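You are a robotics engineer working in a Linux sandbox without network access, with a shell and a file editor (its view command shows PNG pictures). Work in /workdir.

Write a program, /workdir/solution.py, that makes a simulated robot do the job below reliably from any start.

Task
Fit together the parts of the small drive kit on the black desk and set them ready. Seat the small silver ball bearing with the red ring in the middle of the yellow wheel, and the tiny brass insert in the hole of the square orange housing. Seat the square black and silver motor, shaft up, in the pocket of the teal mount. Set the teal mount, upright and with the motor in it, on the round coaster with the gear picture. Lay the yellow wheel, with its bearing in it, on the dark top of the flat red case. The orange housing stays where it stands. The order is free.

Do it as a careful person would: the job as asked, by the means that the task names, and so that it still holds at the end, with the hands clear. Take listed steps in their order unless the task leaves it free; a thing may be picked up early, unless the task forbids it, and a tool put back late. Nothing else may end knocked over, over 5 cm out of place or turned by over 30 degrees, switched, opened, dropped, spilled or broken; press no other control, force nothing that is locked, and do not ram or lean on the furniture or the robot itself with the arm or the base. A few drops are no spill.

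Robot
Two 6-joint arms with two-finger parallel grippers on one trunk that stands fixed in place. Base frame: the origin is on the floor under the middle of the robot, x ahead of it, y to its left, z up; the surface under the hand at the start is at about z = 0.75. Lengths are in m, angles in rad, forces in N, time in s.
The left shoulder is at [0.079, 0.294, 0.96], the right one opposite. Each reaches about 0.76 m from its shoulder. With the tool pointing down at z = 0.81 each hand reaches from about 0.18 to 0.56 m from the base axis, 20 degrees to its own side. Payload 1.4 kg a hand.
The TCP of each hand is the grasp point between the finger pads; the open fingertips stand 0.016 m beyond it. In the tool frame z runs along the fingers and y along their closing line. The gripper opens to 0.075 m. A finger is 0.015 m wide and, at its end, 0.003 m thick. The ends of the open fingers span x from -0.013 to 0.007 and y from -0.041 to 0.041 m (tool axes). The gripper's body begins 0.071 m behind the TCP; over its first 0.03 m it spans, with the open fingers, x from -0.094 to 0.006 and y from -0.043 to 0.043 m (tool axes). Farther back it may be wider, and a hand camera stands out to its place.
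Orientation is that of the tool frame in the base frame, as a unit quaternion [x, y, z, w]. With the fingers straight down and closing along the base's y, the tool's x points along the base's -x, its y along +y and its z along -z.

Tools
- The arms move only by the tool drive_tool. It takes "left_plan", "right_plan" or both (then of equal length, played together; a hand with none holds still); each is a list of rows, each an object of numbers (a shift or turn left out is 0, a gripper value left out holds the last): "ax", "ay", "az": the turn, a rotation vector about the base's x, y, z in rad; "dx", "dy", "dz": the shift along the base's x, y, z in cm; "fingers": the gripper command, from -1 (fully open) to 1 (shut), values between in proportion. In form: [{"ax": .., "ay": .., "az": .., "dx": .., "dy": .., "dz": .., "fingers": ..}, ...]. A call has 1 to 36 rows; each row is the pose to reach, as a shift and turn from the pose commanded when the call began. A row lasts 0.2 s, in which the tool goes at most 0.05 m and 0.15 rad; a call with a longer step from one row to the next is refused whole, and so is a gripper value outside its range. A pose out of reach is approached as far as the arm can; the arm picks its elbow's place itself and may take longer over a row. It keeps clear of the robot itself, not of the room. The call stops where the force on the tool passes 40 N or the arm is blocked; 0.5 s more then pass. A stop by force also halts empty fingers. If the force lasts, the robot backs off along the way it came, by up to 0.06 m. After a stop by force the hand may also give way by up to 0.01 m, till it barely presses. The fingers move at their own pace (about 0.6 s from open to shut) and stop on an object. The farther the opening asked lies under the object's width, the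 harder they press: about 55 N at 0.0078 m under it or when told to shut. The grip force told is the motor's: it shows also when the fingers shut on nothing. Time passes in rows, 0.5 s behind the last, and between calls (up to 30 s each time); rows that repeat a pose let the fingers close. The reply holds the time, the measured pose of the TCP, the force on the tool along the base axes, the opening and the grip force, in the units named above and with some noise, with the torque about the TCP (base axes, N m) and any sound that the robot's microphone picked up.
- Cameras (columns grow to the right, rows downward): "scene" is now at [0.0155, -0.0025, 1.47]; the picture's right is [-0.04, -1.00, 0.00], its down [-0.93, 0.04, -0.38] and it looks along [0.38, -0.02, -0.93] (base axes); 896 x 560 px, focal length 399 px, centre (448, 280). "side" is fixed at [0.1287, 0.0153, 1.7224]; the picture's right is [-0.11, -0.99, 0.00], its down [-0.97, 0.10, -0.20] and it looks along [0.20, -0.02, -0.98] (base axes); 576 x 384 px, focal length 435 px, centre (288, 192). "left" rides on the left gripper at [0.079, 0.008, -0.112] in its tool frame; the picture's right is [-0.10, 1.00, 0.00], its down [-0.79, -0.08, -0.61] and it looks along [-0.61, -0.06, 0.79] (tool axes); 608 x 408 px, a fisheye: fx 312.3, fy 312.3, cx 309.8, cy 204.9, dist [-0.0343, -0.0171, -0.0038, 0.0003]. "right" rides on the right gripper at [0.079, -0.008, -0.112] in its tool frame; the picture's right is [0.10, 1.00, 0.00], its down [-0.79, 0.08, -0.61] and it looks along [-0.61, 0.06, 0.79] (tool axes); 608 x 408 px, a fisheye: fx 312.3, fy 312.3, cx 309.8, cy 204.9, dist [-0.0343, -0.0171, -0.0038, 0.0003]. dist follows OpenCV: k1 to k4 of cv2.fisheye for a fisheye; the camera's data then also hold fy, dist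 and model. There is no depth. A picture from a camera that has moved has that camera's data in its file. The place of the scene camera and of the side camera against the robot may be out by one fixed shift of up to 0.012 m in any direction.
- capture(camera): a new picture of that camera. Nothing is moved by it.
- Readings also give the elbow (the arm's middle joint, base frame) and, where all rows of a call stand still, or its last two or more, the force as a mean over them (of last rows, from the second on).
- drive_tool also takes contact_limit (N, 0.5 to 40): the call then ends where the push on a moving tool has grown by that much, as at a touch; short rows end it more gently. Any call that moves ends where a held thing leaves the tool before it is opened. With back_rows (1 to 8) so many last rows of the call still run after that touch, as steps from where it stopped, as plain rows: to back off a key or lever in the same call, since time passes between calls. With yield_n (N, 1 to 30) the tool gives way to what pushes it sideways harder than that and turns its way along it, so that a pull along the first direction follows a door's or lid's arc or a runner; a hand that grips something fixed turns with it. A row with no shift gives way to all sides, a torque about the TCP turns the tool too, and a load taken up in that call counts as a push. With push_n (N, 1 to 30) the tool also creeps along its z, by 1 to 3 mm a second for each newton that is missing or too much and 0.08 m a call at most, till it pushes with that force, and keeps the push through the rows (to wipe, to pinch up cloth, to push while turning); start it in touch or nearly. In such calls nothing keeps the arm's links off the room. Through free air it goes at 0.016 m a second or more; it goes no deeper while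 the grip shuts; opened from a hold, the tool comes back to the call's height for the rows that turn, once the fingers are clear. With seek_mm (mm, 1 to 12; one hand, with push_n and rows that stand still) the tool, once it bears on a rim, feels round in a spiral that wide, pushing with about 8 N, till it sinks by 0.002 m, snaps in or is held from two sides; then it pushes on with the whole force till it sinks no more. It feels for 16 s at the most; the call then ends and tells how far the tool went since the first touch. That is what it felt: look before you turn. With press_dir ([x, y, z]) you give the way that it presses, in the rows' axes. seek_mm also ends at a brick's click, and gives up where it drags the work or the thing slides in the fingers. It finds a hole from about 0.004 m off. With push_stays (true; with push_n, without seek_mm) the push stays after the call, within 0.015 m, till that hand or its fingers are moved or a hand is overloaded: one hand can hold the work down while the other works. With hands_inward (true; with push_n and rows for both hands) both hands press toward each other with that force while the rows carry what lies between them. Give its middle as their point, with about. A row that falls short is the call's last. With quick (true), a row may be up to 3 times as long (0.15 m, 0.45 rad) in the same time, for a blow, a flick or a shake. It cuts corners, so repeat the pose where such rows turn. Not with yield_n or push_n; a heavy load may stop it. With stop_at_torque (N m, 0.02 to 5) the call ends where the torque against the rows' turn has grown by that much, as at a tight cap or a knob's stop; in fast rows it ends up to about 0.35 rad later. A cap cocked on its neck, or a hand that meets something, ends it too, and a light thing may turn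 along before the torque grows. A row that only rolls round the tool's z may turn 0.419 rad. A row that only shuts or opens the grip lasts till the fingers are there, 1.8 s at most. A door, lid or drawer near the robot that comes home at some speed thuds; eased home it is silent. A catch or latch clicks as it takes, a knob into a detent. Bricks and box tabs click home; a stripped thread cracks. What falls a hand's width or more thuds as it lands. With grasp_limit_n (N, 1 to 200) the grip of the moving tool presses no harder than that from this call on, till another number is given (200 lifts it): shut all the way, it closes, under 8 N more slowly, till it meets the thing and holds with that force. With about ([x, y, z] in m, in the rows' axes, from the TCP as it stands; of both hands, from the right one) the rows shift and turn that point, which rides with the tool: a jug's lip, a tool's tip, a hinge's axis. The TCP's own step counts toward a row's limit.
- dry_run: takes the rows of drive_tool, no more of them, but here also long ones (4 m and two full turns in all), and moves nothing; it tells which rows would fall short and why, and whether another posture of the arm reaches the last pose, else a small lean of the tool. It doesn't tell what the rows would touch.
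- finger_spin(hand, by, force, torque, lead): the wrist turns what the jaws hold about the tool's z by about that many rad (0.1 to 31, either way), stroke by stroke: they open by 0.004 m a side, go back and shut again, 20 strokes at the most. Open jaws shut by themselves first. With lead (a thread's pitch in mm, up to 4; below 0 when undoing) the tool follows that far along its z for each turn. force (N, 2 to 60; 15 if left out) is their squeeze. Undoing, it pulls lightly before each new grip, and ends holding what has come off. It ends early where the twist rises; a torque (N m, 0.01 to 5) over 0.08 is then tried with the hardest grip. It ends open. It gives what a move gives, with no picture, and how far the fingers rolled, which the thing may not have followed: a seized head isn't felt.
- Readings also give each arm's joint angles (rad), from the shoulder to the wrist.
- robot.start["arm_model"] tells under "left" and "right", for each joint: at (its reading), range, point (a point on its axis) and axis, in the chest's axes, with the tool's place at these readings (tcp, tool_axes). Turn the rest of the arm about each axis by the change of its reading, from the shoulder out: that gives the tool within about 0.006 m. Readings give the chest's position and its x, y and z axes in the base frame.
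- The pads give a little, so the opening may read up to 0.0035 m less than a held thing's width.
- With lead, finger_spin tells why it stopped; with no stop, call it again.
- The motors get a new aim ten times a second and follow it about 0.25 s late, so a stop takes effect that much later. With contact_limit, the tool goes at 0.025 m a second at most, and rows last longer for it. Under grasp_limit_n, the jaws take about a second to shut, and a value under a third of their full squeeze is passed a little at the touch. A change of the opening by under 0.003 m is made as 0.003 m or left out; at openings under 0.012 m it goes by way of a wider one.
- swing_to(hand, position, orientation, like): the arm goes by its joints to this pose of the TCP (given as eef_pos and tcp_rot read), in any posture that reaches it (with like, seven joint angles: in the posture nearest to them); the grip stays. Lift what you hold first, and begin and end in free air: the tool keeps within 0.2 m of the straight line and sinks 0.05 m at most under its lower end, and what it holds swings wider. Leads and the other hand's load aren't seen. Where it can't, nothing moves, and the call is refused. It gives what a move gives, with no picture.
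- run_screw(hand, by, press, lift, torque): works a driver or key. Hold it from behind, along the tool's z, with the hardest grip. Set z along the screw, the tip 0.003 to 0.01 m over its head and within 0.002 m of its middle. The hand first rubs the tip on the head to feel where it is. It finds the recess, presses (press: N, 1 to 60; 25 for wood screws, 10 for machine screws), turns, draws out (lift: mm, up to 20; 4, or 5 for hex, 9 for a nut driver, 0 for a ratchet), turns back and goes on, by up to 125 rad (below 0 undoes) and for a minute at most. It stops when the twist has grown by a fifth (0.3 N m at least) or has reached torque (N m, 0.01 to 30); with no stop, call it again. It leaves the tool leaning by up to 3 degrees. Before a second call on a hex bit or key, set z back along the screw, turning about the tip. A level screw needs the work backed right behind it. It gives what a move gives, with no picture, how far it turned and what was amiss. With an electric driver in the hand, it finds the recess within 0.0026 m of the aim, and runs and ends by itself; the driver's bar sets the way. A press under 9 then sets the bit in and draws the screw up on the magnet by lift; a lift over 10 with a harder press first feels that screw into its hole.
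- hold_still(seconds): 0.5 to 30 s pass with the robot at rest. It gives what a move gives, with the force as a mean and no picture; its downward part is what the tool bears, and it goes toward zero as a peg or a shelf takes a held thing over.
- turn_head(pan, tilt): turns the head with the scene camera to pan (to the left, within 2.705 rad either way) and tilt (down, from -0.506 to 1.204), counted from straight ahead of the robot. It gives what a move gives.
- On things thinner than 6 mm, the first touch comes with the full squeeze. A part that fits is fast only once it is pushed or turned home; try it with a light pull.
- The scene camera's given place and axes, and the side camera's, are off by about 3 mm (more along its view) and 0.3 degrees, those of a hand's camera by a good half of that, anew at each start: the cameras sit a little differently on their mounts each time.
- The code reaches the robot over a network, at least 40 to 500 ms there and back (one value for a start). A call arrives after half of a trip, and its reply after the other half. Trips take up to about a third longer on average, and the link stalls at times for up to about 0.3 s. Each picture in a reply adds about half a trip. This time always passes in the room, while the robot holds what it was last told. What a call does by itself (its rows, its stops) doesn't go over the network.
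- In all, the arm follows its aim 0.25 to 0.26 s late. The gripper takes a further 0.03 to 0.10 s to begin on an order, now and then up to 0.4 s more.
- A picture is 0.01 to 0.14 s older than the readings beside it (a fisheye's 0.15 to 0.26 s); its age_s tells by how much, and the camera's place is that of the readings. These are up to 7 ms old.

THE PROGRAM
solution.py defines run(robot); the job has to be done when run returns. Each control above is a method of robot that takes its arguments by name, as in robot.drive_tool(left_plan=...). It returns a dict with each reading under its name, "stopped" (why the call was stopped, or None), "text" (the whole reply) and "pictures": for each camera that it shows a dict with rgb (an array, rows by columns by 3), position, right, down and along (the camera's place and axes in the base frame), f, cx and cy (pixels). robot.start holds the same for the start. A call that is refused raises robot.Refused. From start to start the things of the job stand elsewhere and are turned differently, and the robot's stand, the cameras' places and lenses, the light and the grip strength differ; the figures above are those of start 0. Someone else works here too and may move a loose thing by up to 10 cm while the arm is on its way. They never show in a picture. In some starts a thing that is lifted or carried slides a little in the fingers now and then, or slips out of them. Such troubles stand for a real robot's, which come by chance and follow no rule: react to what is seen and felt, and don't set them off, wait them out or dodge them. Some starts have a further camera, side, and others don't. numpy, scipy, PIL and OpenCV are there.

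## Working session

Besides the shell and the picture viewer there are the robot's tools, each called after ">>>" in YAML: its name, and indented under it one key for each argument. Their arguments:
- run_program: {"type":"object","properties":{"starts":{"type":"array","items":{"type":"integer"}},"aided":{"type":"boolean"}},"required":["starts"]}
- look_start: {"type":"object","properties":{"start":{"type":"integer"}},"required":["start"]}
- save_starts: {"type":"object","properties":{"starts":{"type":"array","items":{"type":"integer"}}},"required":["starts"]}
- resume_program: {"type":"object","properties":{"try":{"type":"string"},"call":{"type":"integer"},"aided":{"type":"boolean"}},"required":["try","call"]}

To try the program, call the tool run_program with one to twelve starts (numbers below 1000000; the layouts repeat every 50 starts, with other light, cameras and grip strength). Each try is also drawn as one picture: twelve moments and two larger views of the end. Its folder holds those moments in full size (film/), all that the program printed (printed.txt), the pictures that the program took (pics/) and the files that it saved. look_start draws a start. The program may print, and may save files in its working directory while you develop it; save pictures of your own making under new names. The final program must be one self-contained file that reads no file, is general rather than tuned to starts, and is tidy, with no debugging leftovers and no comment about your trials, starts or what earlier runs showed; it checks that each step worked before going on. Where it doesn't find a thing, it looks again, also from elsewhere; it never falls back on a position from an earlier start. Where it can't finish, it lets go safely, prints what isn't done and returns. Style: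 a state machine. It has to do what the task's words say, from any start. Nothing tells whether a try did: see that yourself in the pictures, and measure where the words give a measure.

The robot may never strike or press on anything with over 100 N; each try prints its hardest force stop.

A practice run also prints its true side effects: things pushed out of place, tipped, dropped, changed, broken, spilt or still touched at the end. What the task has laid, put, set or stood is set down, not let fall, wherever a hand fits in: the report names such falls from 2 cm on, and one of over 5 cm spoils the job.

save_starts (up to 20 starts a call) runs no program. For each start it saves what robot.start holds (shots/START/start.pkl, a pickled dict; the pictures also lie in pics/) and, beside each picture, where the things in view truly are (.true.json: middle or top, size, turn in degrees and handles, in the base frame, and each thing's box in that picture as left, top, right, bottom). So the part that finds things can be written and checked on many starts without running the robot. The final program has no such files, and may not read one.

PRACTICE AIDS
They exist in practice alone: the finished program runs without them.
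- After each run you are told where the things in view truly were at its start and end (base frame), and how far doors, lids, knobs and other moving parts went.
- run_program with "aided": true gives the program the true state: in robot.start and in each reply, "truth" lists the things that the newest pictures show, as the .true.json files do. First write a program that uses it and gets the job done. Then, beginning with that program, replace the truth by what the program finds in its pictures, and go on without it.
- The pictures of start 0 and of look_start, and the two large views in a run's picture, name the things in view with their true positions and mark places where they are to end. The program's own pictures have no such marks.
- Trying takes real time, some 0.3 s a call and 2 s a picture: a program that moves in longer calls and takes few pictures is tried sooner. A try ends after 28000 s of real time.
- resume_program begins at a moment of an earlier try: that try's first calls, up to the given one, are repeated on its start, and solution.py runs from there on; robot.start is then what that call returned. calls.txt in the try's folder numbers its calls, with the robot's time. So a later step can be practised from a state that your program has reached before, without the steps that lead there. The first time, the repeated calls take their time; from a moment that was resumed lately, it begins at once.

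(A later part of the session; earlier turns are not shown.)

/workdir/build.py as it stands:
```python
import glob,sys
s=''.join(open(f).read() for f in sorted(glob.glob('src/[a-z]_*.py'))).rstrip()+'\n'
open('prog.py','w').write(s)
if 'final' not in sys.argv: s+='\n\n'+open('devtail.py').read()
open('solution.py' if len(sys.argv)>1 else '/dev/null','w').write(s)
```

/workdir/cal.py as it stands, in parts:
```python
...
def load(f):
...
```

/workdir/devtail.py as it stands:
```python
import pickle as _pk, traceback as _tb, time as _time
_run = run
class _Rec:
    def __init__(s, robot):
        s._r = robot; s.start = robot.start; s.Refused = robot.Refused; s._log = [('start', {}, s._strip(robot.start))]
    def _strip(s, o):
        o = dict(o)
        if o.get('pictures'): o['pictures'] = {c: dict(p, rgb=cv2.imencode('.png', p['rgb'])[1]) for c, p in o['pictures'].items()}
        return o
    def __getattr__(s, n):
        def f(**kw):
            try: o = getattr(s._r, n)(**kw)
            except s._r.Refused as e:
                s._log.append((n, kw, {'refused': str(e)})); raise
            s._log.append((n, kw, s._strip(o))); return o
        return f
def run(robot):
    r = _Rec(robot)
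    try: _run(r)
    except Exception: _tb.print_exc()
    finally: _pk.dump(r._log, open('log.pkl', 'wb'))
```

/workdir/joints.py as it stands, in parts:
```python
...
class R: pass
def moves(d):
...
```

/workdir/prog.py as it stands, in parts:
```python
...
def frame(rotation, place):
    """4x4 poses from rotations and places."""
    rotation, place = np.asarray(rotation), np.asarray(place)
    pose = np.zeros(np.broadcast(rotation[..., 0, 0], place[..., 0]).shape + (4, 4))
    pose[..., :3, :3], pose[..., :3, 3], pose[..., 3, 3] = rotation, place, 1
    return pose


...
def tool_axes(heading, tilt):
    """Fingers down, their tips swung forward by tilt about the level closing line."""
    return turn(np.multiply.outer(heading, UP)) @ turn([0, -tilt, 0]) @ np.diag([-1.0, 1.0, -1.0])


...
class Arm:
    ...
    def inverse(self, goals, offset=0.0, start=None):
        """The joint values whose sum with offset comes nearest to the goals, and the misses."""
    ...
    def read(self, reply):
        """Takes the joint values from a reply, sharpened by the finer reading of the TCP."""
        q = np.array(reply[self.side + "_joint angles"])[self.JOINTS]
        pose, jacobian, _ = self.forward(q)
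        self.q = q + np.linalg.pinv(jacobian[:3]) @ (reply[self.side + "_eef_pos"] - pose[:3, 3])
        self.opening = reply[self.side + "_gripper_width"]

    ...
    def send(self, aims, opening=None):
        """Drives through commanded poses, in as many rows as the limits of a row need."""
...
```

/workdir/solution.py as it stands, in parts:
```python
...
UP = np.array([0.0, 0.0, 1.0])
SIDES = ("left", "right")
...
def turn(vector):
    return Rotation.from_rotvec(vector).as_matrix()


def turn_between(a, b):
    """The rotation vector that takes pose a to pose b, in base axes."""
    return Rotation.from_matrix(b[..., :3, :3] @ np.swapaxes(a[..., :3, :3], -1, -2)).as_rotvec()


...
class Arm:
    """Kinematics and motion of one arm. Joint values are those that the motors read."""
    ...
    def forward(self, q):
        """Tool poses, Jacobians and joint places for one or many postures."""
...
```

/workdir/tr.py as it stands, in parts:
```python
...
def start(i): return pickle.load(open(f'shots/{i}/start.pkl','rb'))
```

```bash
cd /workdir && export OMP_NUM_THREADS=1 OPENBLAS_NUM_THREADS=1 && cat > j3.py <<'E'
from joints import *
d,a,b=sys.argv[1],int(sys.argv[2]),int(sys.argv[3])
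L=pickle.load(open(d+'/log.pkl','rb')); r=R(); r.start=dict(L[0][2]); r.start['pictures']={c:dict(p,rgb=np.zeros((4,4,3))) for c,p in r.start['pictures'].items()}; A={s:Arm(r,s) for s in SIDES}
f=lambda v:' '.join('%5.1f'%x for x in v)
for m in moves(d):
    if a<=m['k']<=b:
        arm=A[m['s']]; C0,C1=arm.forward(m['qc'][[0,-1]])[0]; P0=arm.forward(m['q0'])[0]; P1,J,_=arm.forward(m['q'])
        rad=P1[:3,3]-arm.pivots[0]; Rh=turn(math.atan2(rad[1],rad[0])*UP)
        dd=lambda X,Y:np.r_[(Y-X)[:3,3]@Rh,turn_between(X,Y)@Rh]*1000
        print('%3d'%m['k'],'cmd',f(dd(C0,C1)),'| act',f(dd(P0,P1)),'| err',f(dd(P1,C1)),'| F',f(m['F']@Rh),'| tau',' '.join('%5.2f'%x for x in -J.T@np.r_[m['F'],m['o'][m['s']+'_moment']]))
E
timeout 200 python j3.py runs/007_start0 7 56; sed -n 1,200p runs/004_start0/solution.py | tail -32
```

```text
  7 cmd  -0.5   7.2 -45.2  -0.6   5.7  -3.5 | act   0.6   3.0 -42.1   1.6   0.6  -7.3 | err  -1.5   1.6  -7.1  -6.4  13.6   2.3 | F   0.1  -0.4   0.7 | tau -0.12  0.29  0.13 -0.05  0.03 -0.06
  9 cmd   0.8   2.0 -25.2  -1.9  -1.4  14.1 | act   2.2   2.9 -24.1  -1.3  -5.3   7.7 | err  -2.9   0.7  -8.2  -7.0  17.5   8.6 | F  -0.7  -0.3   1.2 | tau -0.15  0.38  0.01 -0.26 -0.01 -0.00
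 10 cmd  -0.5  -0.5  -1.2  -3.1   2.7   0.1 | act  -0.9  -0.1  -2.3  -0.0   2.0  -0.1 | err  -2.5   0.2  -7.1 -10.1  18.2   8.9 | F  -0.4  -0.6   1.8 | tau -0.28  0.69  0.22 -0.21  0.04 -0.05
 11 cmd   1.2  -0.4   1.5  -2.4  -3.5   0.1 | act  -0.4  -0.2  -0.3  -5.2   2.7   1.7 | err  -0.9   0.0  -5.3  -7.3  12.0   7.2 | F  -4.9  -0.6   1.4 | tau -0.32 -0.22 -1.09 -1.20  0.07 -0.04
 12 cmd   0.6  -0.3   1.4  -1.8  -1.2   0.1 | act  -0.0  -0.3   0.1  -0.1   1.4   1.6 | err  -0.4   0.0  -4.0  -9.0   9.4   5.7 | F  -5.9  -0.1   0.0 | tau -0.12 -1.01 -1.65 -1.37 -0.02  0.00
 13 cmd   4.5   0.0  11.2   0.1 -25.5   0.0 | act   3.1  -0.3   6.2  -5.2  -8.0   1.4 | err   1.0   0.3   1.0  -3.7  -8.1   4.1 | F  -4.2  -0.6   0.3 | tau -0.30 -0.58 -1.11 -1.02  0.05 -0.02
 14 cmd  -1.4   1.2  -1.7   7.4   3.2  -0.1 | act   0.1   0.8  -2.6   3.2  -2.6   0.4 | err  -0.5   0.8   1.9   0.5  -2.4   3.6 | F   5.2  -0.6   0.4 | tau -0.26  1.07  1.54  1.21  0.13  0.01
 16 cmd  -7.4  -2.8 -23.7   5.5  32.9 -15.3 | act  -3.7  -1.8 -14.8   2.0  12.1  -6.8 | err  -4.1  -0.2  -7.0   4.1  18.3  -4.9 | F   2.5   0.3   1.3 | tau  0.10  1.04  0.99  0.53 -0.00  0.06
 17 cmd   5.9   0.8  13.7   5.0 -31.2  -0.2 | act  -0.9   0.1   1.1   5.0   4.2  -2.9 | err   2.7   0.5   5.6   4.1 -17.1  -2.1 | F   2.1  -0.2  -1.4 | tau -0.10 -0.26  0.30  0.53  0.04  0.01
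 18 cmd   0.2   0.8   1.7   4.6  -1.6  -0.1 | act   0.2   0.4   0.1  -0.4  -1.7   1.0 | err   2.7   0.9   7.2   9.0 -17.0  -3.2 | F   5.2   0.4  -1.3 | tau  0.21  0.41  1.28  1.32 -0.01  0.05
 19 cmd   1.5   0.3   1.5   1.9  -7.4  -0.0 | act   1.1   0.3   1.0   7.0  -5.3  -2.1 | err   3.1   1.0   7.8   3.9 -19.1  -1.1 | F   6.3   0.1  -2.1 | tau  0.03  0.28  1.46  1.64  0.03  0.07
 20 cmd   5.6  -0.0   4.0  -0.1 -19.4   0.0 | act   6.2   0.4   4.2   2.0 -24.4   0.1 | err   2.5   0.5   7.5   1.8 -14.2  -1.2 | F   0.6   0.8  -1.0 | tau  0.37 -0.29  0.01  0.23 -0.12  0.07
 21 cmd -14.1  -1.6 -16.9 -10.0  61.0   0.2 | act -10.0   0.9  -4.6  -4.6  37.3   3.6 | err  -1.6  -2.0  -4.8  -3.6   9.4  -4.6 | F   3.5  -0.7   0.5 | tau -0.30  0.82  1.08  0.76  0.09 -0.03
 23 cmd   8.3  -1.9   2.5 -11.6 -29.3   0.4 | act   6.0  -2.6   0.4  -7.0 -19.3  -2.9 | err   0.7  -1.3  -2.6  -8.2  -0.6  -1.5 | F  -3.0  -0.6   0.4 | tau -0.29 -0.40 -0.82 -0.75  0.06 -0.07
 24 cmd   0.5   2.7  12.3  16.2 -12.1  -0.2 | act  -0.4   0.8   2.6   5.0  -3.0  -0.1 | err   1.6   0.5   7.1   3.0  -9.7  -1.7 | F   7.3  -0.1  -2.0 | tau -0.04  0.44  1.72  1.83  0.05  0.08
 25 cmd  -3.3  -2.1 -11.6 -12.4  24.0   0.2 | act  -0.4  -1.0   0.8  -3.3   3.4  -0.8 | err  -1.2  -0.6  -5.3  -6.1  10.9  -0.7 | F  -3.0  -0.0   1.4 | tau -0.02  0.04 -0.62 -0.81 -0.02 -0.01
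 26 cmd   1.4   2.4  -2.4  14.4  -4.9  -0.4 | act  -0.6   1.1  -3.0   2.8   4.2   1.4 | err   0.7   0.7  -4.7   5.6   1.9  -2.4 | F  -6.3   0.5   0.7 | tau  0.24 -0.91 -1.75 -1.59 -0.05 -0.05
 28 cmd   0.0   0.0   0.0   0.0   0.0   0.0 | act   1.4   0.1  -1.0   0.7  -0.6  -0.2 | err  -0.7   0.6  -3.7   4.8   2.5  -2.2 | F  -6.6  -0.1   1.0 | tau -0.04 -0.81 -1.74 -1.65  0.03 -0.09
 30 cmd   4.7  -0.0  25.9  -0.1 -21.7   0.0 | act  -1.6   0.1  12.4  -0.5   5.2   0.7 | err   5.5   0.4   9.8   5.3 -24.4  -2.9 | F   1.5   0.6  -1.6 | tau  0.27 -0.42  0.13  0.46 -0.08  0.07
 32 cmd  -0.9   0.0  24.2   0.0   1.0   0.0 | act   0.2   0.2  24.9   0.1  -1.9   0.4 | err   4.4   0.2   9.1   5.2 -21.5  -3.2 | F   2.1  -0.1  -1.8 | tau -0.04 -0.43  0.24  0.64 -0.00  0.03
 33 cmd -19.0 201.0  -3.7   5.6  14.3 798.8 | act -16.2 197.1   0.5  15.1   4.4 785.3 | err   1.2   2.2   4.8   0.0 -13.1  10.1 | F   5.8   0.4  -0.4 | tau  0.14  0.68  1.81  1.37 -0.03 -0.01
 35 cmd  -7.8  -2.3 -19.4 -12.5  34.8   3.2 | act  -3.8  -0.2  -8.6  -3.2   4.8   6.8 | err  -2.8   0.1  -5.9  -9.1  16.9   6.5 | F   2.7  -0.3   0.4 | tau -0.16  0.51  0.91  0.56  0.03 -0.01
 37 cmd  -0.8  -0.0  -5.6  -0.1   3.8   0.0 | act  -0.5   0.0  -4.9  -1.6   2.3   2.9 | err  -3.1   0.0  -6.7  -7.7  18.4   3.6 | F   0.3  -0.5   2.0 | tau -0.22  0.80  0.46 -0.03  0.09 -0.02
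 38 cmd  -0.1  -2.1  -0.2  13.4   0.5 -11.6 | act  -2.6  -1.8  -3.0   2.3  14.9  -5.6 | err  -0.5  -0.3  -3.8   3.4   3.9  -2.3 | F  -5.1   1.1   0.6 | tau  0.43 -0.58 -1.59 -1.20 -0.17  0.10
 39 cmd   4.4   0.4  10.6   2.7 -27.0  -0.1 | act   0.3  -0.2   1.4  -0.2  -1.1  -0.4 | err   3.5   0.4   5.3   6.3 -22.0  -1.9 | F   2.4   0.5  -1.1 | tau  0.21 -0.04  0.59  0.60 -0.06  0.01
 40 cmd   2.8   0.6   1.3   3.5 -12.5  -0.0 | act   1.5   0.6   0.3   2.4  -6.5   0.4 | err   4.8   0.3   6.3   7.4 -28.1  -2.4 | F   1.3   0.3  -1.3 | tau  0.08 -0.30  0.19  0.35 -0.02  0.03
 41 cmd   0.5   0.0   0.4   0.1  -4.1   0.0 | act   3.4   0.0   2.2   4.7 -19.3  -2.0 | err   2.0   0.3   4.6   2.8 -12.9  -0.4 | F   4.2   1.2  -1.1 | tau  0.46  0.29  1.27  1.09 -0.15  0.05
 42 cmd  -9.3  -0.3 -12.4  -1.4  50.1  -0.0 | act  -3.4   0.3  -1.6  -0.8  13.5   1.2 | err  -3.9  -0.2  -6.2   2.2  23.7  -1.7 | F   0.4   0.5   0.8 | tau  0.20  0.38  0.30  0.07 -0.06 -0.00
 44 cmd   4.1  -2.3   1.5 -16.8 -10.5  -8.2 | act  -0.7  -1.2  -2.2  -9.0  14.2  -7.2 | err   0.9  -1.3  -2.5  -5.7  -1.0  -2.8 | F  -4.6   1.1   0.7 | tau  0.44 -0.48 -1.42 -1.11 -0.22  0.07
 45 cmd   3.4   0.1   9.7   1.1 -33.7  -0.0 | act   3.0  -0.4   1.0  -1.8 -18.8  -4.6 | err   1.3  -0.8   6.2  -2.8 -15.9   1.7 | F   5.9  -0.7  -1.5 | tau -0.29  0.34  1.68  1.42  0.11 -0.07
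 46 cmd  -2.3   1.9   0.6  13.7   8.4   7.5 | act  -2.0   0.9   1.3   5.1   5.2   2.2 | err   1.0   0.2   5.5   5.9 -12.8   6.8 | F   3.5   0.1  -1.5 | tau  0.00  0.00  0.91  0.90 -0.00  0.02
 47 cmd   1.4  -2.2  -0.1 -12.7  -5.6   3.7 | act   1.1  -0.9   0.5  -1.1  -5.9   6.2 | err   1.3  -1.1   5.0  -5.6 -12.3   4.4 | F   3.5   0.4  -1.0 | tau  0.08  0.20  1.02  0.89 -0.07  0.08
 48 cmd  -2.6   2.2  -8.8  13.2  25.5  -0.3 | act  -0.9   0.7  -0.1   0.7   5.3   1.6 | err  -0.4   0.4  -3.7   7.0   7.9   2.5 | F  -4.3   0.4   2.1 | tau  0.16  0.10 -1.07 -1.12 -0.01  0.02
 49 cmd   1.3  -2.3  -0.8 -13.9  -5.0   0.4 | act   0.6  -0.6  -1.3  -0.8   1.8  -1.4 | err   0.3  -1.3  -3.2  -6.2   1.2   4.3 | F  -3.2   0.6   0.9 | tau  0.24 -0.18 -0.92 -0.80 -0.08  0.06
 51 cmd  -2.6   1.2  -7.9  12.4   8.2  -2.4 | act   1.9   0.5  -1.9   4.1  -8.4   1.5 | err  -4.3  -0.5  -9.1   2.1  17.8   0.5 | F   0.8   0.8   3.5 | tau  0.28  1.46  0.92  0.03 -0.09  0.06
 53 cmd  -1.6   0.4  -4.6   2.5   6.8  -0.5 | act   0.0   0.0  -0.2  -0.7  -1.1   0.5 | err  -5.8  -0.1 -13.6   5.3  25.8  -0.5 | F   3.1   0.4   6.3 | tau  0.12  2.87  2.18  0.41 -0.03  0.00
 55 cmd  10.8   0.2  21.6   1.8 -50.3   2.9 | act   0.2   0.1   1.2   4.2  -1.2  -1.7 | err   4.7   0.0   6.9   2.9 -23.3   4.2 | F   2.4   0.9  -1.7 | tau  0.33 -0.26  0.49  0.64 -0.12  0.04
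 56 cmd  -0.3  -0.0  21.2   0.0  -1.3   0.0 | act   1.3   0.5  20.1   1.4  -4.0   0.5 | err   3.1  -0.4   8.0   1.5 -20.6   3.7 | F   0.1   0.3  -1.6 | tau  0.05 -0.56 -0.24  0.13 -0.02  0.06
            row=dict(dx=d[0]*t*100,dy=d[1]*t*100,dz=d[2]*t*100,ax=w[0]*t,ay=w[1]*t,az=w[2]*t)
            if f is not None: row['fingers']=f
            rows.append(row)
        o=s.r=s.robot.drive_tool(**{h+'_plan':rows},**kw)
        s.cmd[h]=[p,R]
        if o['stopped']: print('STOP',o['stopped'])
        s.log.append(dict(kind='go',h=h,p=p,R=R,o=o,tag=tag))
        return o
    def cap(s,c,tag=''):
        o=s.robot.capture(camera=c); s.log.append(dict(kind='cap',c=c,o=o,r=s.r,tag=tag))
        for t in o.get('truth',[]): s.T[t['name']]=t
        return o
    def save(s): pickle.dump(s.log,open('log.pkl','wb'))
def run(robot):
    D=Dev(robot)
    D.go('right',[0.25,-0.42,0.98],tool(0,0))
    p0=np.array([0.40,0.12,0.83]); R0=tool(-0.3,0)
    D.go('left',p0,R0)
    seq=[1.5,3,4.5,6,7.5,9,7.5,6,4.5,3,1.5,0,-1.5,-3,-4.5,-6,-7.5,-9,-7.5,-6,-4.5,-3,-1.5,0]
    for a in range(3):
        for v in seq:
            p=p0.copy(); p[a]+=v/1000
            D.go('left',p,R0,hold=0,tag='sweep%d'%a)
            if v in (9,0,-9): D.cap('left','sweep%d'%a)
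    for i in range(3): D.r=robot.hold_still(seconds=2); print(D.r['left_eef_pos'])
    D.go('left',[0.33,0.02,0.92],tool(0,0),f=0.4)
    D.go('right',[0.25,-0.25,0.98],tool(0.8,0.3))
    D.go('right',[0.30,-0.16,0.96],tool(1.2,0.3),hold=2); D.cap('right','finger')
    D.go('right',[0.30,-0.10,0.99],tool(1.3,0.4),hold=2); D.cap('right','finger')
    D.r=robot.turn_head(pan=0,tilt=1.05); D.cap('scene','finger')
    D.go('left',[0.33,0.02,0.92],tool(-0.5,0),f=-1,hold=4);D.cap('right','finger');D.cap('scene','finger')
    D.save()
```

```bash
cd /workdir && export OMP_NUM_THREADS=1 OPENBLAS_NUM_THREADS=1 && cat > j4.py <<'E'
import pickle,sys; from prog import *
class R: pass
L=pickle.load(open(sys.argv[1]+'/log.pkl','rb')); r=R(); r.start=L[0]['o']; A=Arm(r,'left')
f=lambda v:' '.join('%5.1f'%x for x in v)
pc=None
for e in L:
    if e['kind']=='go' and e['h']=='left':
        C=frame(e['R'],e['p']); qc=A.inverse(C,start=A.q)[0]; q0=A.q; A.read(e['o']); P,J,_=A.forward(A.q)
        rad=P[:3,3]-A.pivots[0]; Rh=turn(math.atan2(rad[1],rad[0])*UP)
        dd=lambda X,Y:np.r_[(Y-X)[:3,3]@Rh,turn_between(X,Y)@Rh]*1000
        if pc is not None and e['tag']: print(e['tag'][-1],'dqc',f((qc-pc)[:5]*1e3),'| dq',f((A.q-q0)[:5]*1e3),'| lead',f((qc-A.q)[:5]*1e3),'| err',f(dd(P,C)[:5]),'| F',f(e['o']['left_wrist_force']@Rh))
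        pc=qc
print(A.q, A.forward(A.q)[2])
E
timeout 200 python j4.py runs/004_start0
```

```text
0 dqc  -1.6   5.1  -8.8   3.7   0.0 | dq  -0.8   7.9 -13.6   1.1  -0.6 | lead   1.7   8.1  -1.2  -6.8  -1.7 | err   1.0  -0.7  -3.0  -1.7   0.1 | F  -5.5   0.6   0.3
0 dqc  -1.6   5.1  -8.8   3.7  -0.0 | dq  -0.1   5.3  -6.2   0.6   0.1 | lead   0.3   7.9  -3.8  -3.6  -1.7 | err   1.1  -0.1  -2.3  -1.7   0.4 | F  -5.8  -1.2  -0.6
0 dqc  -1.6   5.1  -8.9   3.8   0.0 | dq  -1.3   3.3  -6.4   1.7   0.2 | lead   0.0   9.7  -6.3  -1.6  -1.9 | err   1.2  -0.1  -2.4  -1.9   1.7 | F  -4.6  -1.1  -0.6
0 dqc  -1.5   5.1  -8.9   3.8   0.0 | dq  -0.4   9.3 -12.5   2.7   0.2 | lead  -1.1   5.5  -2.8  -0.5  -2.1 | err   0.3   0.4  -1.5  -2.1   2.2 | F  -6.4  -0.6   0.8
0 dqc  -1.5   5.2  -9.0   3.9   0.0 | dq  -0.3   3.4  -9.8   3.8   0.1 | lead  -2.4   7.2  -2.0  -0.4  -2.2 | err  -0.2   0.9  -2.3  -2.2   4.8 | F  -4.7   0.0  -0.1
0 dqc  -1.5   5.2  -9.1   3.9  -0.0 | dq   0.0   2.2  -5.6   5.6   0.0 | lead  -3.9  10.2  -5.4  -2.1  -2.2 | err   0.9   1.5  -2.8  -2.2   2.6 | F  -6.8  -0.3  -0.2
0 dqc   1.5  -5.2   9.1  -3.9   0.0 | dq   0.8  -1.2   0.9  -1.4  -0.3 | lead  -3.1   6.1   2.7  -4.6  -1.8 | err  -0.6   1.2  -3.0  -1.9   4.2 | F   1.0  -0.0  -0.1
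0 dqc   1.5  -5.2   9.0  -3.9  -0.0 | dq   0.5   0.7  -0.1  -1.2  -0.2 | lead  -2.1   0.2  11.9  -7.3  -1.7 | err  -2.2   0.7  -2.7  -1.7   4.8 | F   3.5  -0.1   0.4
0 dqc   1.5  -5.1   8.9  -3.8  -0.0 | dq  -0.1  -0.8   8.9  -3.6   0.0 | lead  -0.4  -4.1  11.9  -7.5  -1.7 | err  -1.6  -0.0  -1.1  -1.7   0.3 | F   1.6  -0.7   1.9
0 dqc   1.6  -5.1   8.9  -3.8  -0.0 | dq   1.4  -0.4   8.6  -2.1  -0.2 | lead  -0.3  -8.8  12.2  -9.2  -1.5 | err  -0.7  -0.0   0.5  -1.4  -5.8 | F   3.4   0.3   0.2
0 dqc   1.6  -5.1   8.8  -3.7  -0.0 | dq  -0.4   0.1   8.7  -2.3   0.2 | lead   1.6 -14.0  12.3 -10.6  -1.6 | err   0.3  -0.8   2.3  -1.4 -12.3 | F   3.7   0.7  -0.8
0 dqc   1.6  -5.1   8.8  -3.7  -0.0 | dq   1.3  -2.4   7.4  -3.4   0.3 | lead   1.9 -16.6  13.6 -10.9  -1.9 | err   0.3  -1.1   3.0  -1.7 -14.0 | F   4.6   0.9  -1.0
0 dqc   1.6  -5.0   8.7  -3.7  -0.0 | dq   0.1  -2.2   8.8  -5.0  -0.1 | lead   3.4 -19.5  13.4  -9.6  -1.9 | err   0.4  -1.7   4.1  -1.6 -15.7 | F   5.2   1.5  -0.7
0 dqc   1.6  -5.0   8.6  -3.6  -0.0 | dq   2.0  -4.1   8.5  -4.1   0.0 | lead   3.0 -20.4  13.6  -9.1  -1.9 | err   0.4  -1.6   4.4  -1.6 -15.9 | F   4.2   0.6  -0.9
0 dqc   1.6  -5.0   8.6  -3.6  -0.0 | dq   1.4  -5.0   7.8  -3.2  -0.2 | lead   3.2 -20.3  14.4  -9.5  -1.7 | err   0.2  -1.7   4.2  -1.5 -15.5 | F   7.9   1.3  -1.2
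0 dqc   1.6  -4.9   8.5  -3.6  -0.0 | dq   2.0  -5.5   9.8  -3.5  -0.0 | lead   2.8 -19.7  13.1  -9.6  -1.7 | err   0.6  -1.5   4.2  -1.4 -16.3 | F   7.1   1.1  -0.5
0 dqc   1.6  -4.9   8.4  -3.5  -0.0 | dq   1.2  -5.4   8.9  -3.8   0.4 | lead   3.3 -19.2  12.6  -9.3  -2.1 | err   0.6  -1.7   4.1  -1.8 -16.0 | F   4.9   0.7   0.1
0 dqc   1.6  -4.9   8.4  -3.5  -0.0 | dq   0.6  -7.2  12.0  -4.9  -0.3 | lead   4.3 -17.0   9.0  -7.9  -1.8 | err   1.1  -2.1   4.0  -1.5 -15.8 | F   4.9   0.4   0.0
0 dqc  -1.6   4.9  -8.4   3.5   0.0 | dq  -0.1   0.7  -0.6   1.0   0.1 | lead   2.7 -12.8   1.2  -5.3  -1.9 | err   2.6  -1.4   4.1  -1.5 -16.9 | F   0.4   0.8  -1.5
0 dqc  -1.6   4.9  -8.4   3.5   0.0 | dq  -0.3   0.3  -0.9   0.9   0.1 | lead   1.4  -8.1  -6.4  -2.7  -2.0 | err   3.9  -0.9   4.0  -1.7 -17.2 | F  -1.2  -0.1  -1.7
0 dqc  -1.6   4.9  -8.5   3.6   0.0 | dq  -2.3  -0.3 -10.8   3.7  -0.8 | lead   2.1  -2.9  -4.1  -2.9  -1.2 | err   2.4  -1.0   1.7  -1.0  -9.9 | F  -1.8   0.0  -1.0
0 dqc  -1.6   5.0  -8.6   3.6   0.0 | dq   0.3   0.6  -6.5   2.1   0.8 | lead   0.2   1.5  -6.2  -1.4  -2.0 | err   2.2  -0.3   0.6  -1.9  -6.2 | F  -3.7   0.4  -1.3
0 dqc  -1.6   5.0  -8.6   3.6   0.0 | dq  -0.3   0.8 -10.6   3.8   0.2 | lead  -1.1   5.6  -4.2  -1.6  -2.1 | err   1.0   0.2  -1.3  -2.1  -0.2 | F  -4.2  -0.3  -1.2
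0 dqc  -1.6   5.0  -8.7   3.7  -0.0 | dq  -1.2   3.5 -12.0   5.7  -0.3 | lead  -1.4   7.2  -0.9  -3.7  -1.8 | err   0.2   0.5  -2.6  -1.9   2.6 | F  -6.2  -0.3  -0.4
1 dqc  -3.1  -2.5   4.4  -1.9   0.0 | dq  -1.2  -1.0   1.1  -1.2   0.1 | lead  -3.3   5.7   2.4  -4.3  -1.9 | err  -0.5   1.2  -2.7  -2.0   3.7 | F  -2.3  -1.1  -0.3
1 dqc  -3.1  -2.5   4.3  -1.8   0.0 | dq  -1.3  -0.4  -0.3  -0.1  -0.3 | lead  -5.1   3.5   7.1  -6.1  -1.6 | err  -1.4   2.0  -2.9  -1.7   4.5 | F  -1.7  -0.4   0.6
1 dqc  -3.2  -2.5   4.3  -1.8   0.0 | dq  -2.9   0.4   1.0  -1.3   0.4 | lead  -5.4   0.6  10.4  -6.6  -2.0 | err  -2.0   2.1  -2.5  -2.1   4.4 | F   1.9  -0.8   1.2
1 dqc  -3.2  -2.5   4.3  -1.8   0.0 | dq  -4.0  -0.2   0.6   0.8  -0.5 | lead  -4.7  -1.6  14.1  -9.1  -1.5 | err  -2.3   1.8  -2.5  -1.6   3.3 | F   1.8  -1.4   0.7
1 dqc  -3.2  -2.5   4.2  -1.8   0.0 | dq  -3.0  -0.4  10.8  -3.6   0.4 | lead  -4.8  -3.7   7.4  -7.3  -2.0 | err  -0.3   1.9  -0.4  -1.9  -3.6 | F   1.4  -0.9   0.0
1 dqc  -3.2  -2.4   4.2  -1.8   0.0 | dq  -4.4   0.5   0.1   0.4  -0.3 | lead  -3.6  -6.7  11.5  -9.5  -1.7 | err  -0.7   1.4  -0.2  -1.6  -4.7 | F   1.7  -0.4  -0.6
1 dqc   3.2   2.4  -4.2   1.8  -0.0 | dq   0.8   0.4   0.4   0.2   0.5 | lead  -1.3  -4.6   6.9  -7.9  -2.2 | err   0.2   0.3  -0.0  -2.1  -5.6 | F  -1.8  -0.1   0.0
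1 dqc   3.2   2.5  -4.2   1.8  -0.0 | dq   3.2  -0.9  -0.5  -0.5  -0.1 | lead  -1.4  -1.2   3.2  -5.6  -2.1 | err   0.4   0.2  -0.4  -2.0  -3.7 | F   3.3   0.9  -0.7
1 dqc   3.2   2.5  -4.3   1.8  -0.0 | dq   0.6   0.6  -0.1   0.2  -0.3 | lead   1.2   0.6  -1.0  -4.0  -1.8 | err   1.2  -0.8  -0.2  -1.8  -4.4 | F  -2.7   0.5   0.1
1 dqc   3.2   2.5  -4.3   1.8  -0.0 | dq   0.7   0.7  -4.6   2.0  -0.3 | lead   3.7   2.4  -0.7  -4.1  -1.5 | err   1.0  -1.9  -0.9  -1.5  -2.5 | F  -4.4   0.8  -0.5
1 dqc   3.1   2.5  -4.3   1.8  -0.0 | dq   2.4   0.5  -5.3   1.4   0.7 | lead   4.4   4.4   0.2  -3.6  -2.2 | err   0.3  -2.2  -1.8  -2.2   1.0 | F  -5.2  -0.7   0.2
1 dqc   3.1   2.5  -4.4   1.9   0.0 | dq   3.7   1.0  -2.4   0.3  -0.3 | lead   3.8   5.9  -1.8  -2.1  -1.9 | err   0.3  -2.0  -1.9  -1.9   2.1 | F  -3.9   0.2   0.1
1 dqc   3.1   2.6  -4.4   1.9  -0.0 | dq   2.2   1.5  -2.6   0.4  -0.1 | lead   4.7   7.1  -3.6  -0.6  -1.8 | err   0.5  -2.4  -1.9  -1.9   2.8 | F  -5.8   0.5   0.1
1 dqc   3.1   2.6  -4.5   1.9  -0.0 | dq   3.1   2.0  -5.6   3.7  -0.1 | lead   4.7   7.6  -2.5  -2.4  -1.8 | err   0.5  -2.4  -2.4  -1.8   2.7 | F  -4.6   0.3   0.0
1 dqc   3.1   2.6  -4.5   1.9  -0.0 | dq   4.6   1.0   0.0  -0.6  -0.3 | lead   3.2   9.2  -7.0   0.1  -1.5 | err   1.1  -1.7  -2.0  -1.6   2.3 | F  -5.2   0.5   0.1
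1 dqc   3.1   2.6  -4.6   1.9  -0.0 | dq   2.6   4.2  -3.2   0.3   0.2 | lead   3.7   7.6  -8.3   1.8  -1.7 | err   1.4  -1.9  -1.1  -1.7   1.1 | F  -4.3   0.3   0.6
1 dqc   3.1   2.6  -4.6   2.0  -0.0 | dq   4.3   2.1  -7.6   4.3  -0.1 | lead   2.5   8.2  -5.3  -0.6  -1.5 | err   0.9  -1.4  -2.0  -1.6   2.3 | F  -5.4   0.3   0.7
1 dqc   3.1   2.7  -4.6   2.0  -0.0 | dq   2.8   1.8  -4.5   2.0   0.1 | lead   2.7   9.1  -5.5  -0.7  -1.6 | err   0.8  -1.5  -2.3  -1.7   2.9 | F  -4.2   1.2  -0.2
1 dqc  -3.1  -2.7   4.6  -2.0  -0.0 | dq  -0.9  -0.2   0.6  -1.3  -0.0 | lead   0.6   6.6  -1.5  -1.4  -1.6 | err  -0.0  -0.6  -2.2  -1.7   3.7 | F  -2.8  -1.1   0.8
1 dqc  -3.1  -2.6   4.6  -2.0   0.0 | dq  -1.6   0.6  -0.9   0.8  -0.2 | lead  -0.9   3.4   4.0  -4.1  -1.4 | err  -0.8   0.2  -2.2  -1.5   3.3 | F  -2.6  -0.2   0.5
1 dqc  -3.1  -2.6   4.6  -1.9   0.0 | dq  -1.3  -0.4   0.8  -1.9   0.5 | lead  -2.7   1.2   7.7  -4.1  -2.0 | err  -1.7   0.9  -2.1  -2.1   4.8 | F   2.0   0.3   1.2
1 dqc  -3.1  -2.6   4.5  -1.9   0.0 | dq  -2.0  -0.4   1.0   1.2  -0.0 | lead  -3.9  -1.0  11.3  -7.2  -2.0 | err  -1.9   1.4  -2.1  -2.0   3.0 | F   2.3  -0.2  -0.1
1 dqc  -3.1  -2.6   4.5  -1.9   0.0 | dq  -2.4  -0.8  10.7  -2.8  -0.3 | lead  -4.6  -2.8   5.1  -6.3  -1.7 | err   0.2   1.8  -0.2  -1.6  -4.1 | F   2.2  -0.5   0.5
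1 dqc  -3.1  -2.6   4.4  -1.9   0.0 | dq  -2.6   0.6   2.3  -1.0   0.2 | lead  -5.2  -6.0   7.2  -7.2  -1.9 | err   0.1   2.0   0.5  -1.8  -6.0 | F   4.3  -1.0   0.1
2 dqc   0.0  -2.1  -2.7   4.8  -0.0 | dq  -0.2  -0.3   0.1   0.3   0.1 | lead  -5.0  -7.8   4.4  -2.6  -2.0 | err   0.1   1.9   1.9  -1.9  -6.0 | F   3.7  -0.4   1.2
2 dqc  -0.0  -2.1  -2.7   4.8  -0.0 | dq  -0.4  -0.1   0.2   0.3  -0.7 | lead  -4.6  -9.9   1.5   1.9  -1.3 | err   0.3   1.8   3.4  -1.2  -6.5 | F   2.5  -0.5   0.0
2 dqc  -0.0  -2.1  -2.7   4.8   0.0 | dq  -1.7   0.4  -1.0   7.7   0.8 | lead  -2.8 -12.3  -0.2  -1.0  -2.1 | err   1.9   1.0   4.5  -1.8 -13.6 | F   0.2  -0.7  -1.3
2 dqc   0.0  -2.1  -2.8   4.8   0.0 | dq   0.0  -0.9   0.6   1.6  -0.0 | lead  -2.9 -13.5  -3.6   2.3  -2.1 | err   2.3   1.0   5.7  -1.8 -14.8 | F   2.2  -0.7  -1.0
2 dqc  -0.0  -2.0  -2.8   4.9   0.0 | dq   0.3  -0.6  -0.6   7.8  -0.1 | lead  -3.2 -14.9  -5.8  -0.7  -1.9 | err   3.9   1.2   6.5  -1.5 -21.4 | F   0.5  -1.0  -3.1
2 dqc   0.0  -2.0  -2.9   4.9   0.0 | dq  -0.5  -0.7  -1.8   4.7   0.2 | lead  -2.7 -16.2  -6.9  -0.5  -2.1 | err   4.4   1.0   7.2  -1.7 -23.7 | F   0.4  -0.0  -2.1
2 dqc   0.0   2.0   2.9  -4.9   0.0 | dq   0.5   0.4  -0.4  -0.6  -0.2 | lead  -3.2 -14.6  -3.7  -4.7  -1.9 | err   4.1   1.2   5.8  -1.5 -23.0 | F   1.5  -0.1  -1.8
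2 dqc   0.0   2.0   2.8  -4.9   0.0 | dq  -1.4   0.1  -0.1  -0.2  -0.3 | lead  -1.8 -12.6  -0.7  -9.4  -1.6 | err   4.1   0.7   4.3  -1.2 -22.8 | F  -1.6   0.3  -1.8
2 dqc   0.0   2.1   2.8  -4.8  -0.0 | dq   0.2   0.8  -0.3  -5.8  -0.1 | lead  -1.9 -11.3   2.3  -8.4  -1.6 | err   2.7   0.7   3.3  -1.3 -17.5 | F   1.5   0.4  -1.3
2 dqc  -0.0   2.1   2.7  -4.8  -0.0 | dq   0.3  -0.2   0.6  -3.3  -0.1 | lead  -2.2  -9.1   4.5  -9.9  -1.5 | err   2.0   0.9   2.0  -1.2 -14.5 | F   1.5  -0.0  -0.3
2 dqc  -0.0   2.1   2.7  -4.8  -0.0 | dq  -0.8  -0.9   0.9  -5.5   0.3 | lead  -1.4  -6.1   6.3  -9.2  -1.8 | err   0.9   0.5   0.6  -1.6  -9.0 | F   2.8  -0.8  -0.6
2 dqc  -0.0   2.1   2.7  -4.8  -0.0 | dq   0.5   0.3   0.1  -4.1  -0.2 | lead  -1.9  -4.2   8.9 -10.0  -1.6 | err  -0.0   0.7  -0.6  -1.5  -5.3 | F   2.2   0.1   0.0
2 dqc  -0.0   2.2   2.6  -4.8  -0.0 | dq   0.2   0.6   2.1  -6.2  -0.1 | lead  -2.1  -2.6   9.3  -8.5  -1.5 | err  -0.7   0.7  -1.2  -1.5  -1.8 | F   2.2   0.1   0.2
2 dqc  -0.0   2.2   2.6  -4.8  -0.0 | dq   0.1   0.1   0.2  -0.9  -0.0 | lead  -2.2  -0.5  11.7 -12.4  -1.5 | err  -0.9   0.8  -2.6  -1.5  -1.2 | F   0.8   0.4  -0.5
2 dqc  -0.0   2.2   2.5  -4.8  -0.0 | dq   0.7  -1.0   4.9  -9.4   0.5 | lead  -2.9   2.7   9.4  -7.8  -2.0 | err  -1.6   0.9  -3.1  -2.1   4.3 | F   1.0   0.4   0.0
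2 dqc  -0.0   2.2   2.5  -4.7  -0.0 | dq   1.6   0.6   3.1  -4.3  -0.7 | lead  -4.4   4.3   8.8  -8.2  -1.4 | err  -1.6   1.7  -3.6  -1.5   4.9 | F   2.9  -0.4   1.7
2 dqc  -0.0   2.3   2.5  -4.7  -0.0 | dq  -2.0   0.8  -1.0  -2.5   0.0 | lead  -2.5   5.8  12.2 -10.4  -1.4 | err  -2.4   0.9  -4.9  -1.5   7.6 | F   0.2  -0.2   1.6
2 dqc   0.0   2.3   2.4  -4.7  -0.0 | dq  -0.8   2.5   5.1  -7.6   0.3 | lead  -1.7   5.6   9.6  -7.6  -1.7 | err  -2.2   0.5  -4.2  -1.8   7.6 | F  -2.9  -0.1   1.1
2 dqc   0.0  -2.3  -2.4   4.7   0.0 | dq   0.0   0.1   0.4   0.3   0.0 | lead  -1.7   3.2   6.8  -3.2  -1.7 | err  -2.0   0.5  -2.6  -1.8   6.8 | F   0.8  -0.5   1.1
2 dqc   0.0  -2.3  -2.5   4.7   0.0 | dq   0.3  -0.3   0.0   2.2  -0.1 | lead  -2.0   1.3   4.3  -0.6  -1.6 | err  -1.5   0.7  -1.3  -1.6   4.9 | F  -0.1  -1.1   0.8
2 dqc   0.0  -2.2  -2.5   4.7   0.0 | dq   2.0   0.8  -0.6   3.9   0.0 | lead  -4.0  -1.8   2.4   0.2  -1.6 | err  -0.7   1.5   0.2  -1.6   0.9 | F  -5.2  -0.1   0.0
2 dqc   0.0  -2.2  -2.5   4.8   0.0 | dq  -2.4  -0.4   0.2   2.4   0.1 | lead  -1.6  -3.6  -0.3   2.6  -1.7 | err  -0.1   0.5   1.5  -1.7  -1.4 | F  -5.5  -0.9  -0.5
2 dqc   0.0  -2.2  -2.6   4.8   0.0 | dq   0.7   0.0  -0.3   7.7  -0.3 | lead  -2.3  -5.8  -2.6  -0.3  -1.4 | err   1.7   0.9   2.6  -1.3  -8.8 | F  -3.1  -0.5  -1.7
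2 dqc   0.0  -2.2  -2.6   4.8   0.0 | dq   0.9   0.2  -1.6   4.2   0.5 | lead  -3.2  -8.2  -3.6   0.2  -1.9 | err   2.2   1.2   3.7  -1.7 -11.7 | F  -3.0  -0.8  -1.0
[0.76470818 0.62810621 1.22920018 1.27913608 1.57070093 0.27906949] [[ 0.0601      0.3002      0.9191    ]
 [ 0.07450041  0.28629179  0.96      ]
 [ 0.18649269  0.17896365  1.17366219]
 [ 0.36824053  0.00450506  1.16201316]
 [ 0.39705914 -0.02313683  1.08815922]
 [ 0.36873122  0.00412372  1.05271445]]
```

```bash
cd /workdir && cat > exp.sh <<'E'
#!/bin/bash
# exp.sh FILE: solution.py = prog.py + experiment + logging tail
python build.py; cat prog.py $1 devtail.py > solution.py
E
chmod +x exp.sh; cat > x1.py <<'E'

def run(robot):
    A={s:Arm(robot,s) for s in SIDES}; a=A['left']
    A['right'].send([frame(tool_axes(0,0),[.25,-.42,.98])])
    p0=np.array([0.385,0.02,0.86]); h=math.atan2(p0[1]-.3,p0[0]-.06); Rh=turn(h*UP)
    G=frame(tool_axes(h,0),p0)
    a.send([G,G])
    def at(v): 
        v=np.array(v)*1e-3
        return frame(turn(Rh@v[3:])@G[:3,:3],p0+Rh@v[:3])
    def degauss():
        q=a.inverse(G,start=a.q)[0]; P=[]
        for k in range(16):
            s=(-1)**k*(1-k/16); P+= [at([5*s,5*s,-8*s,0,0,0])]*2
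        a.send(P+[G]*3)
    def still(v,n=5): a.send([at(v)]); a.send([at(v)]*n)
    tri=lambda n:list(range(1,n+1))+list(range(n-1,-n-1,-1))+list(range(-n+1,1))
    for ax,st,n in ((0,.3,8),(4,1.5,8),(2,1,5),(1,.5,5),(3,2,5)):
        degauss()
        for k in tri(n):
            v=np.zeros(6); v[ax]=k*st; a.send([at(v)]*6)
    for v in ([0,0,0,0,10,0],[0,0,0,0,30,0],[3,0,0,0,0,0]):
        degauss(); a.send([at(v)])
        for k in range(5): a.send([at(v)]*4)
E
./exp.sh x1.py
```

```text
(no output)
```

>>> run_program:
  starts: [0]
  aided: true

```text
start 0: the program ran to its end; ended at 317 s after 152 calls; force stops 0; side effects: none; picture: runs/008_start0/film.png
truly, at the start (base frame, m): ball bearing middle [0.307, 0.181, 0.753], turned -134.0 degrees; idler wheel middle [0.394, 0.058, 0.758], turned -68.0 degrees; threaded insert middle [0.384, -0.027, 0.754], turned 162.0 degrees; sensor housing middle [0.429, 0.165, 0.762], turned -29.0 degrees; stepper motor middle [0.264, -0.134, 0.78], turned -129.0 degrees; motor mount middle [0.402, -0.131, 0.762], turned -97.0 degrees; coaster middle [0.5, -0.02, 0.754], turned 0.0 degrees; memory card case middle [0.54, 0.12, 0.76], turned 102.0 degrees; mouse mat middle [0.432, 0.42, 0.751], turned -48.0 degrees; computer mouse middle [0.47, 0.46, 0.771], turned -40.0 degrees; moon lamp middle [0.685, -0.135, 0.893], turned -60.0 degrees; marker pen middle [0.678, 0.077, 0.845], turned 0.0 degrees; marker pen middle [0.678, 0.043, 0.835], turned 0.0 degrees; marker pen middle [0.712, 0.077, 0.85], turned 0.0 degrees; upright monitor power button middle [0.72, 0.208, 0.809], slid to -0.0 (shut 0.0, open 0.002); pen cup middle [0.695, 0.06, 0.802], turned 0.0 degrees
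truly, at the end (base frame, m): ball bearing middle [0.307, 0.181, 0.753], turned -134.0 degrees; idler wheel middle [0.394, 0.058, 0.758], turned -68.0 degrees; threaded insert middle [0.384, -0.027, 0.754], turned 162.0 degrees; sensor housing middle [0.429, 0.165, 0.762], turned -29.0 degrees; stepper motor middle [0.264, -0.134, 0.78], turned -129.0 degrees; motor mount middle [0.402, -0.131, 0.762], turned -97.0 degrees; coaster middle [0.5, -0.02, 0.754], turned 0.0 degrees; memory card case middle [0.54, 0.12, 0.76], turned 102.0 degrees; marker pen middle [0.678, 0.043, 0.835], turned 0.0 degrees; marker pen middle [0.678, 0.077, 0.845], turned 0.0 degrees; moon lamp power button middle [0.638, -0.162, 0.806], slid to -0.0 (shut 0.0, open 0.002); pen cup middle [0.695, 0.06, 0.802], turned 0.0 degrees; marker pen middle [0.712, 0.043, 0.84], turned 0.0 degrees; marker pen middle [0.712, 0.077, 0.85], turned 0.0 degrees; moon lamp middle [0.685, -0.135, 0.893], turned -60.0 degrees; small printer print head middle [0.51, -0.505, 0.778], slid to 0.0 (shut -0.135, open 0.005)
truly, parts that move: upright monitor power button slides from 0 (shut) to 2 (open) mm: -0 at the start, -0 to -0 on the way, -0 at the end; small printer print head slides from -135 (shut) to 5 (open) mm: 0 at the start, 0 to 0 on the way, 0 at the end; small printer arm slides from -112 (shut) to 80 (open) mm: -0.3 at the start, -0.3 to -0.3 on the way, -0.3 at the end; moon lamp power button slides from 0 (shut) to 2 (open) mm: -0 at the start, -0 to -0 on the way, -0 at the end
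```

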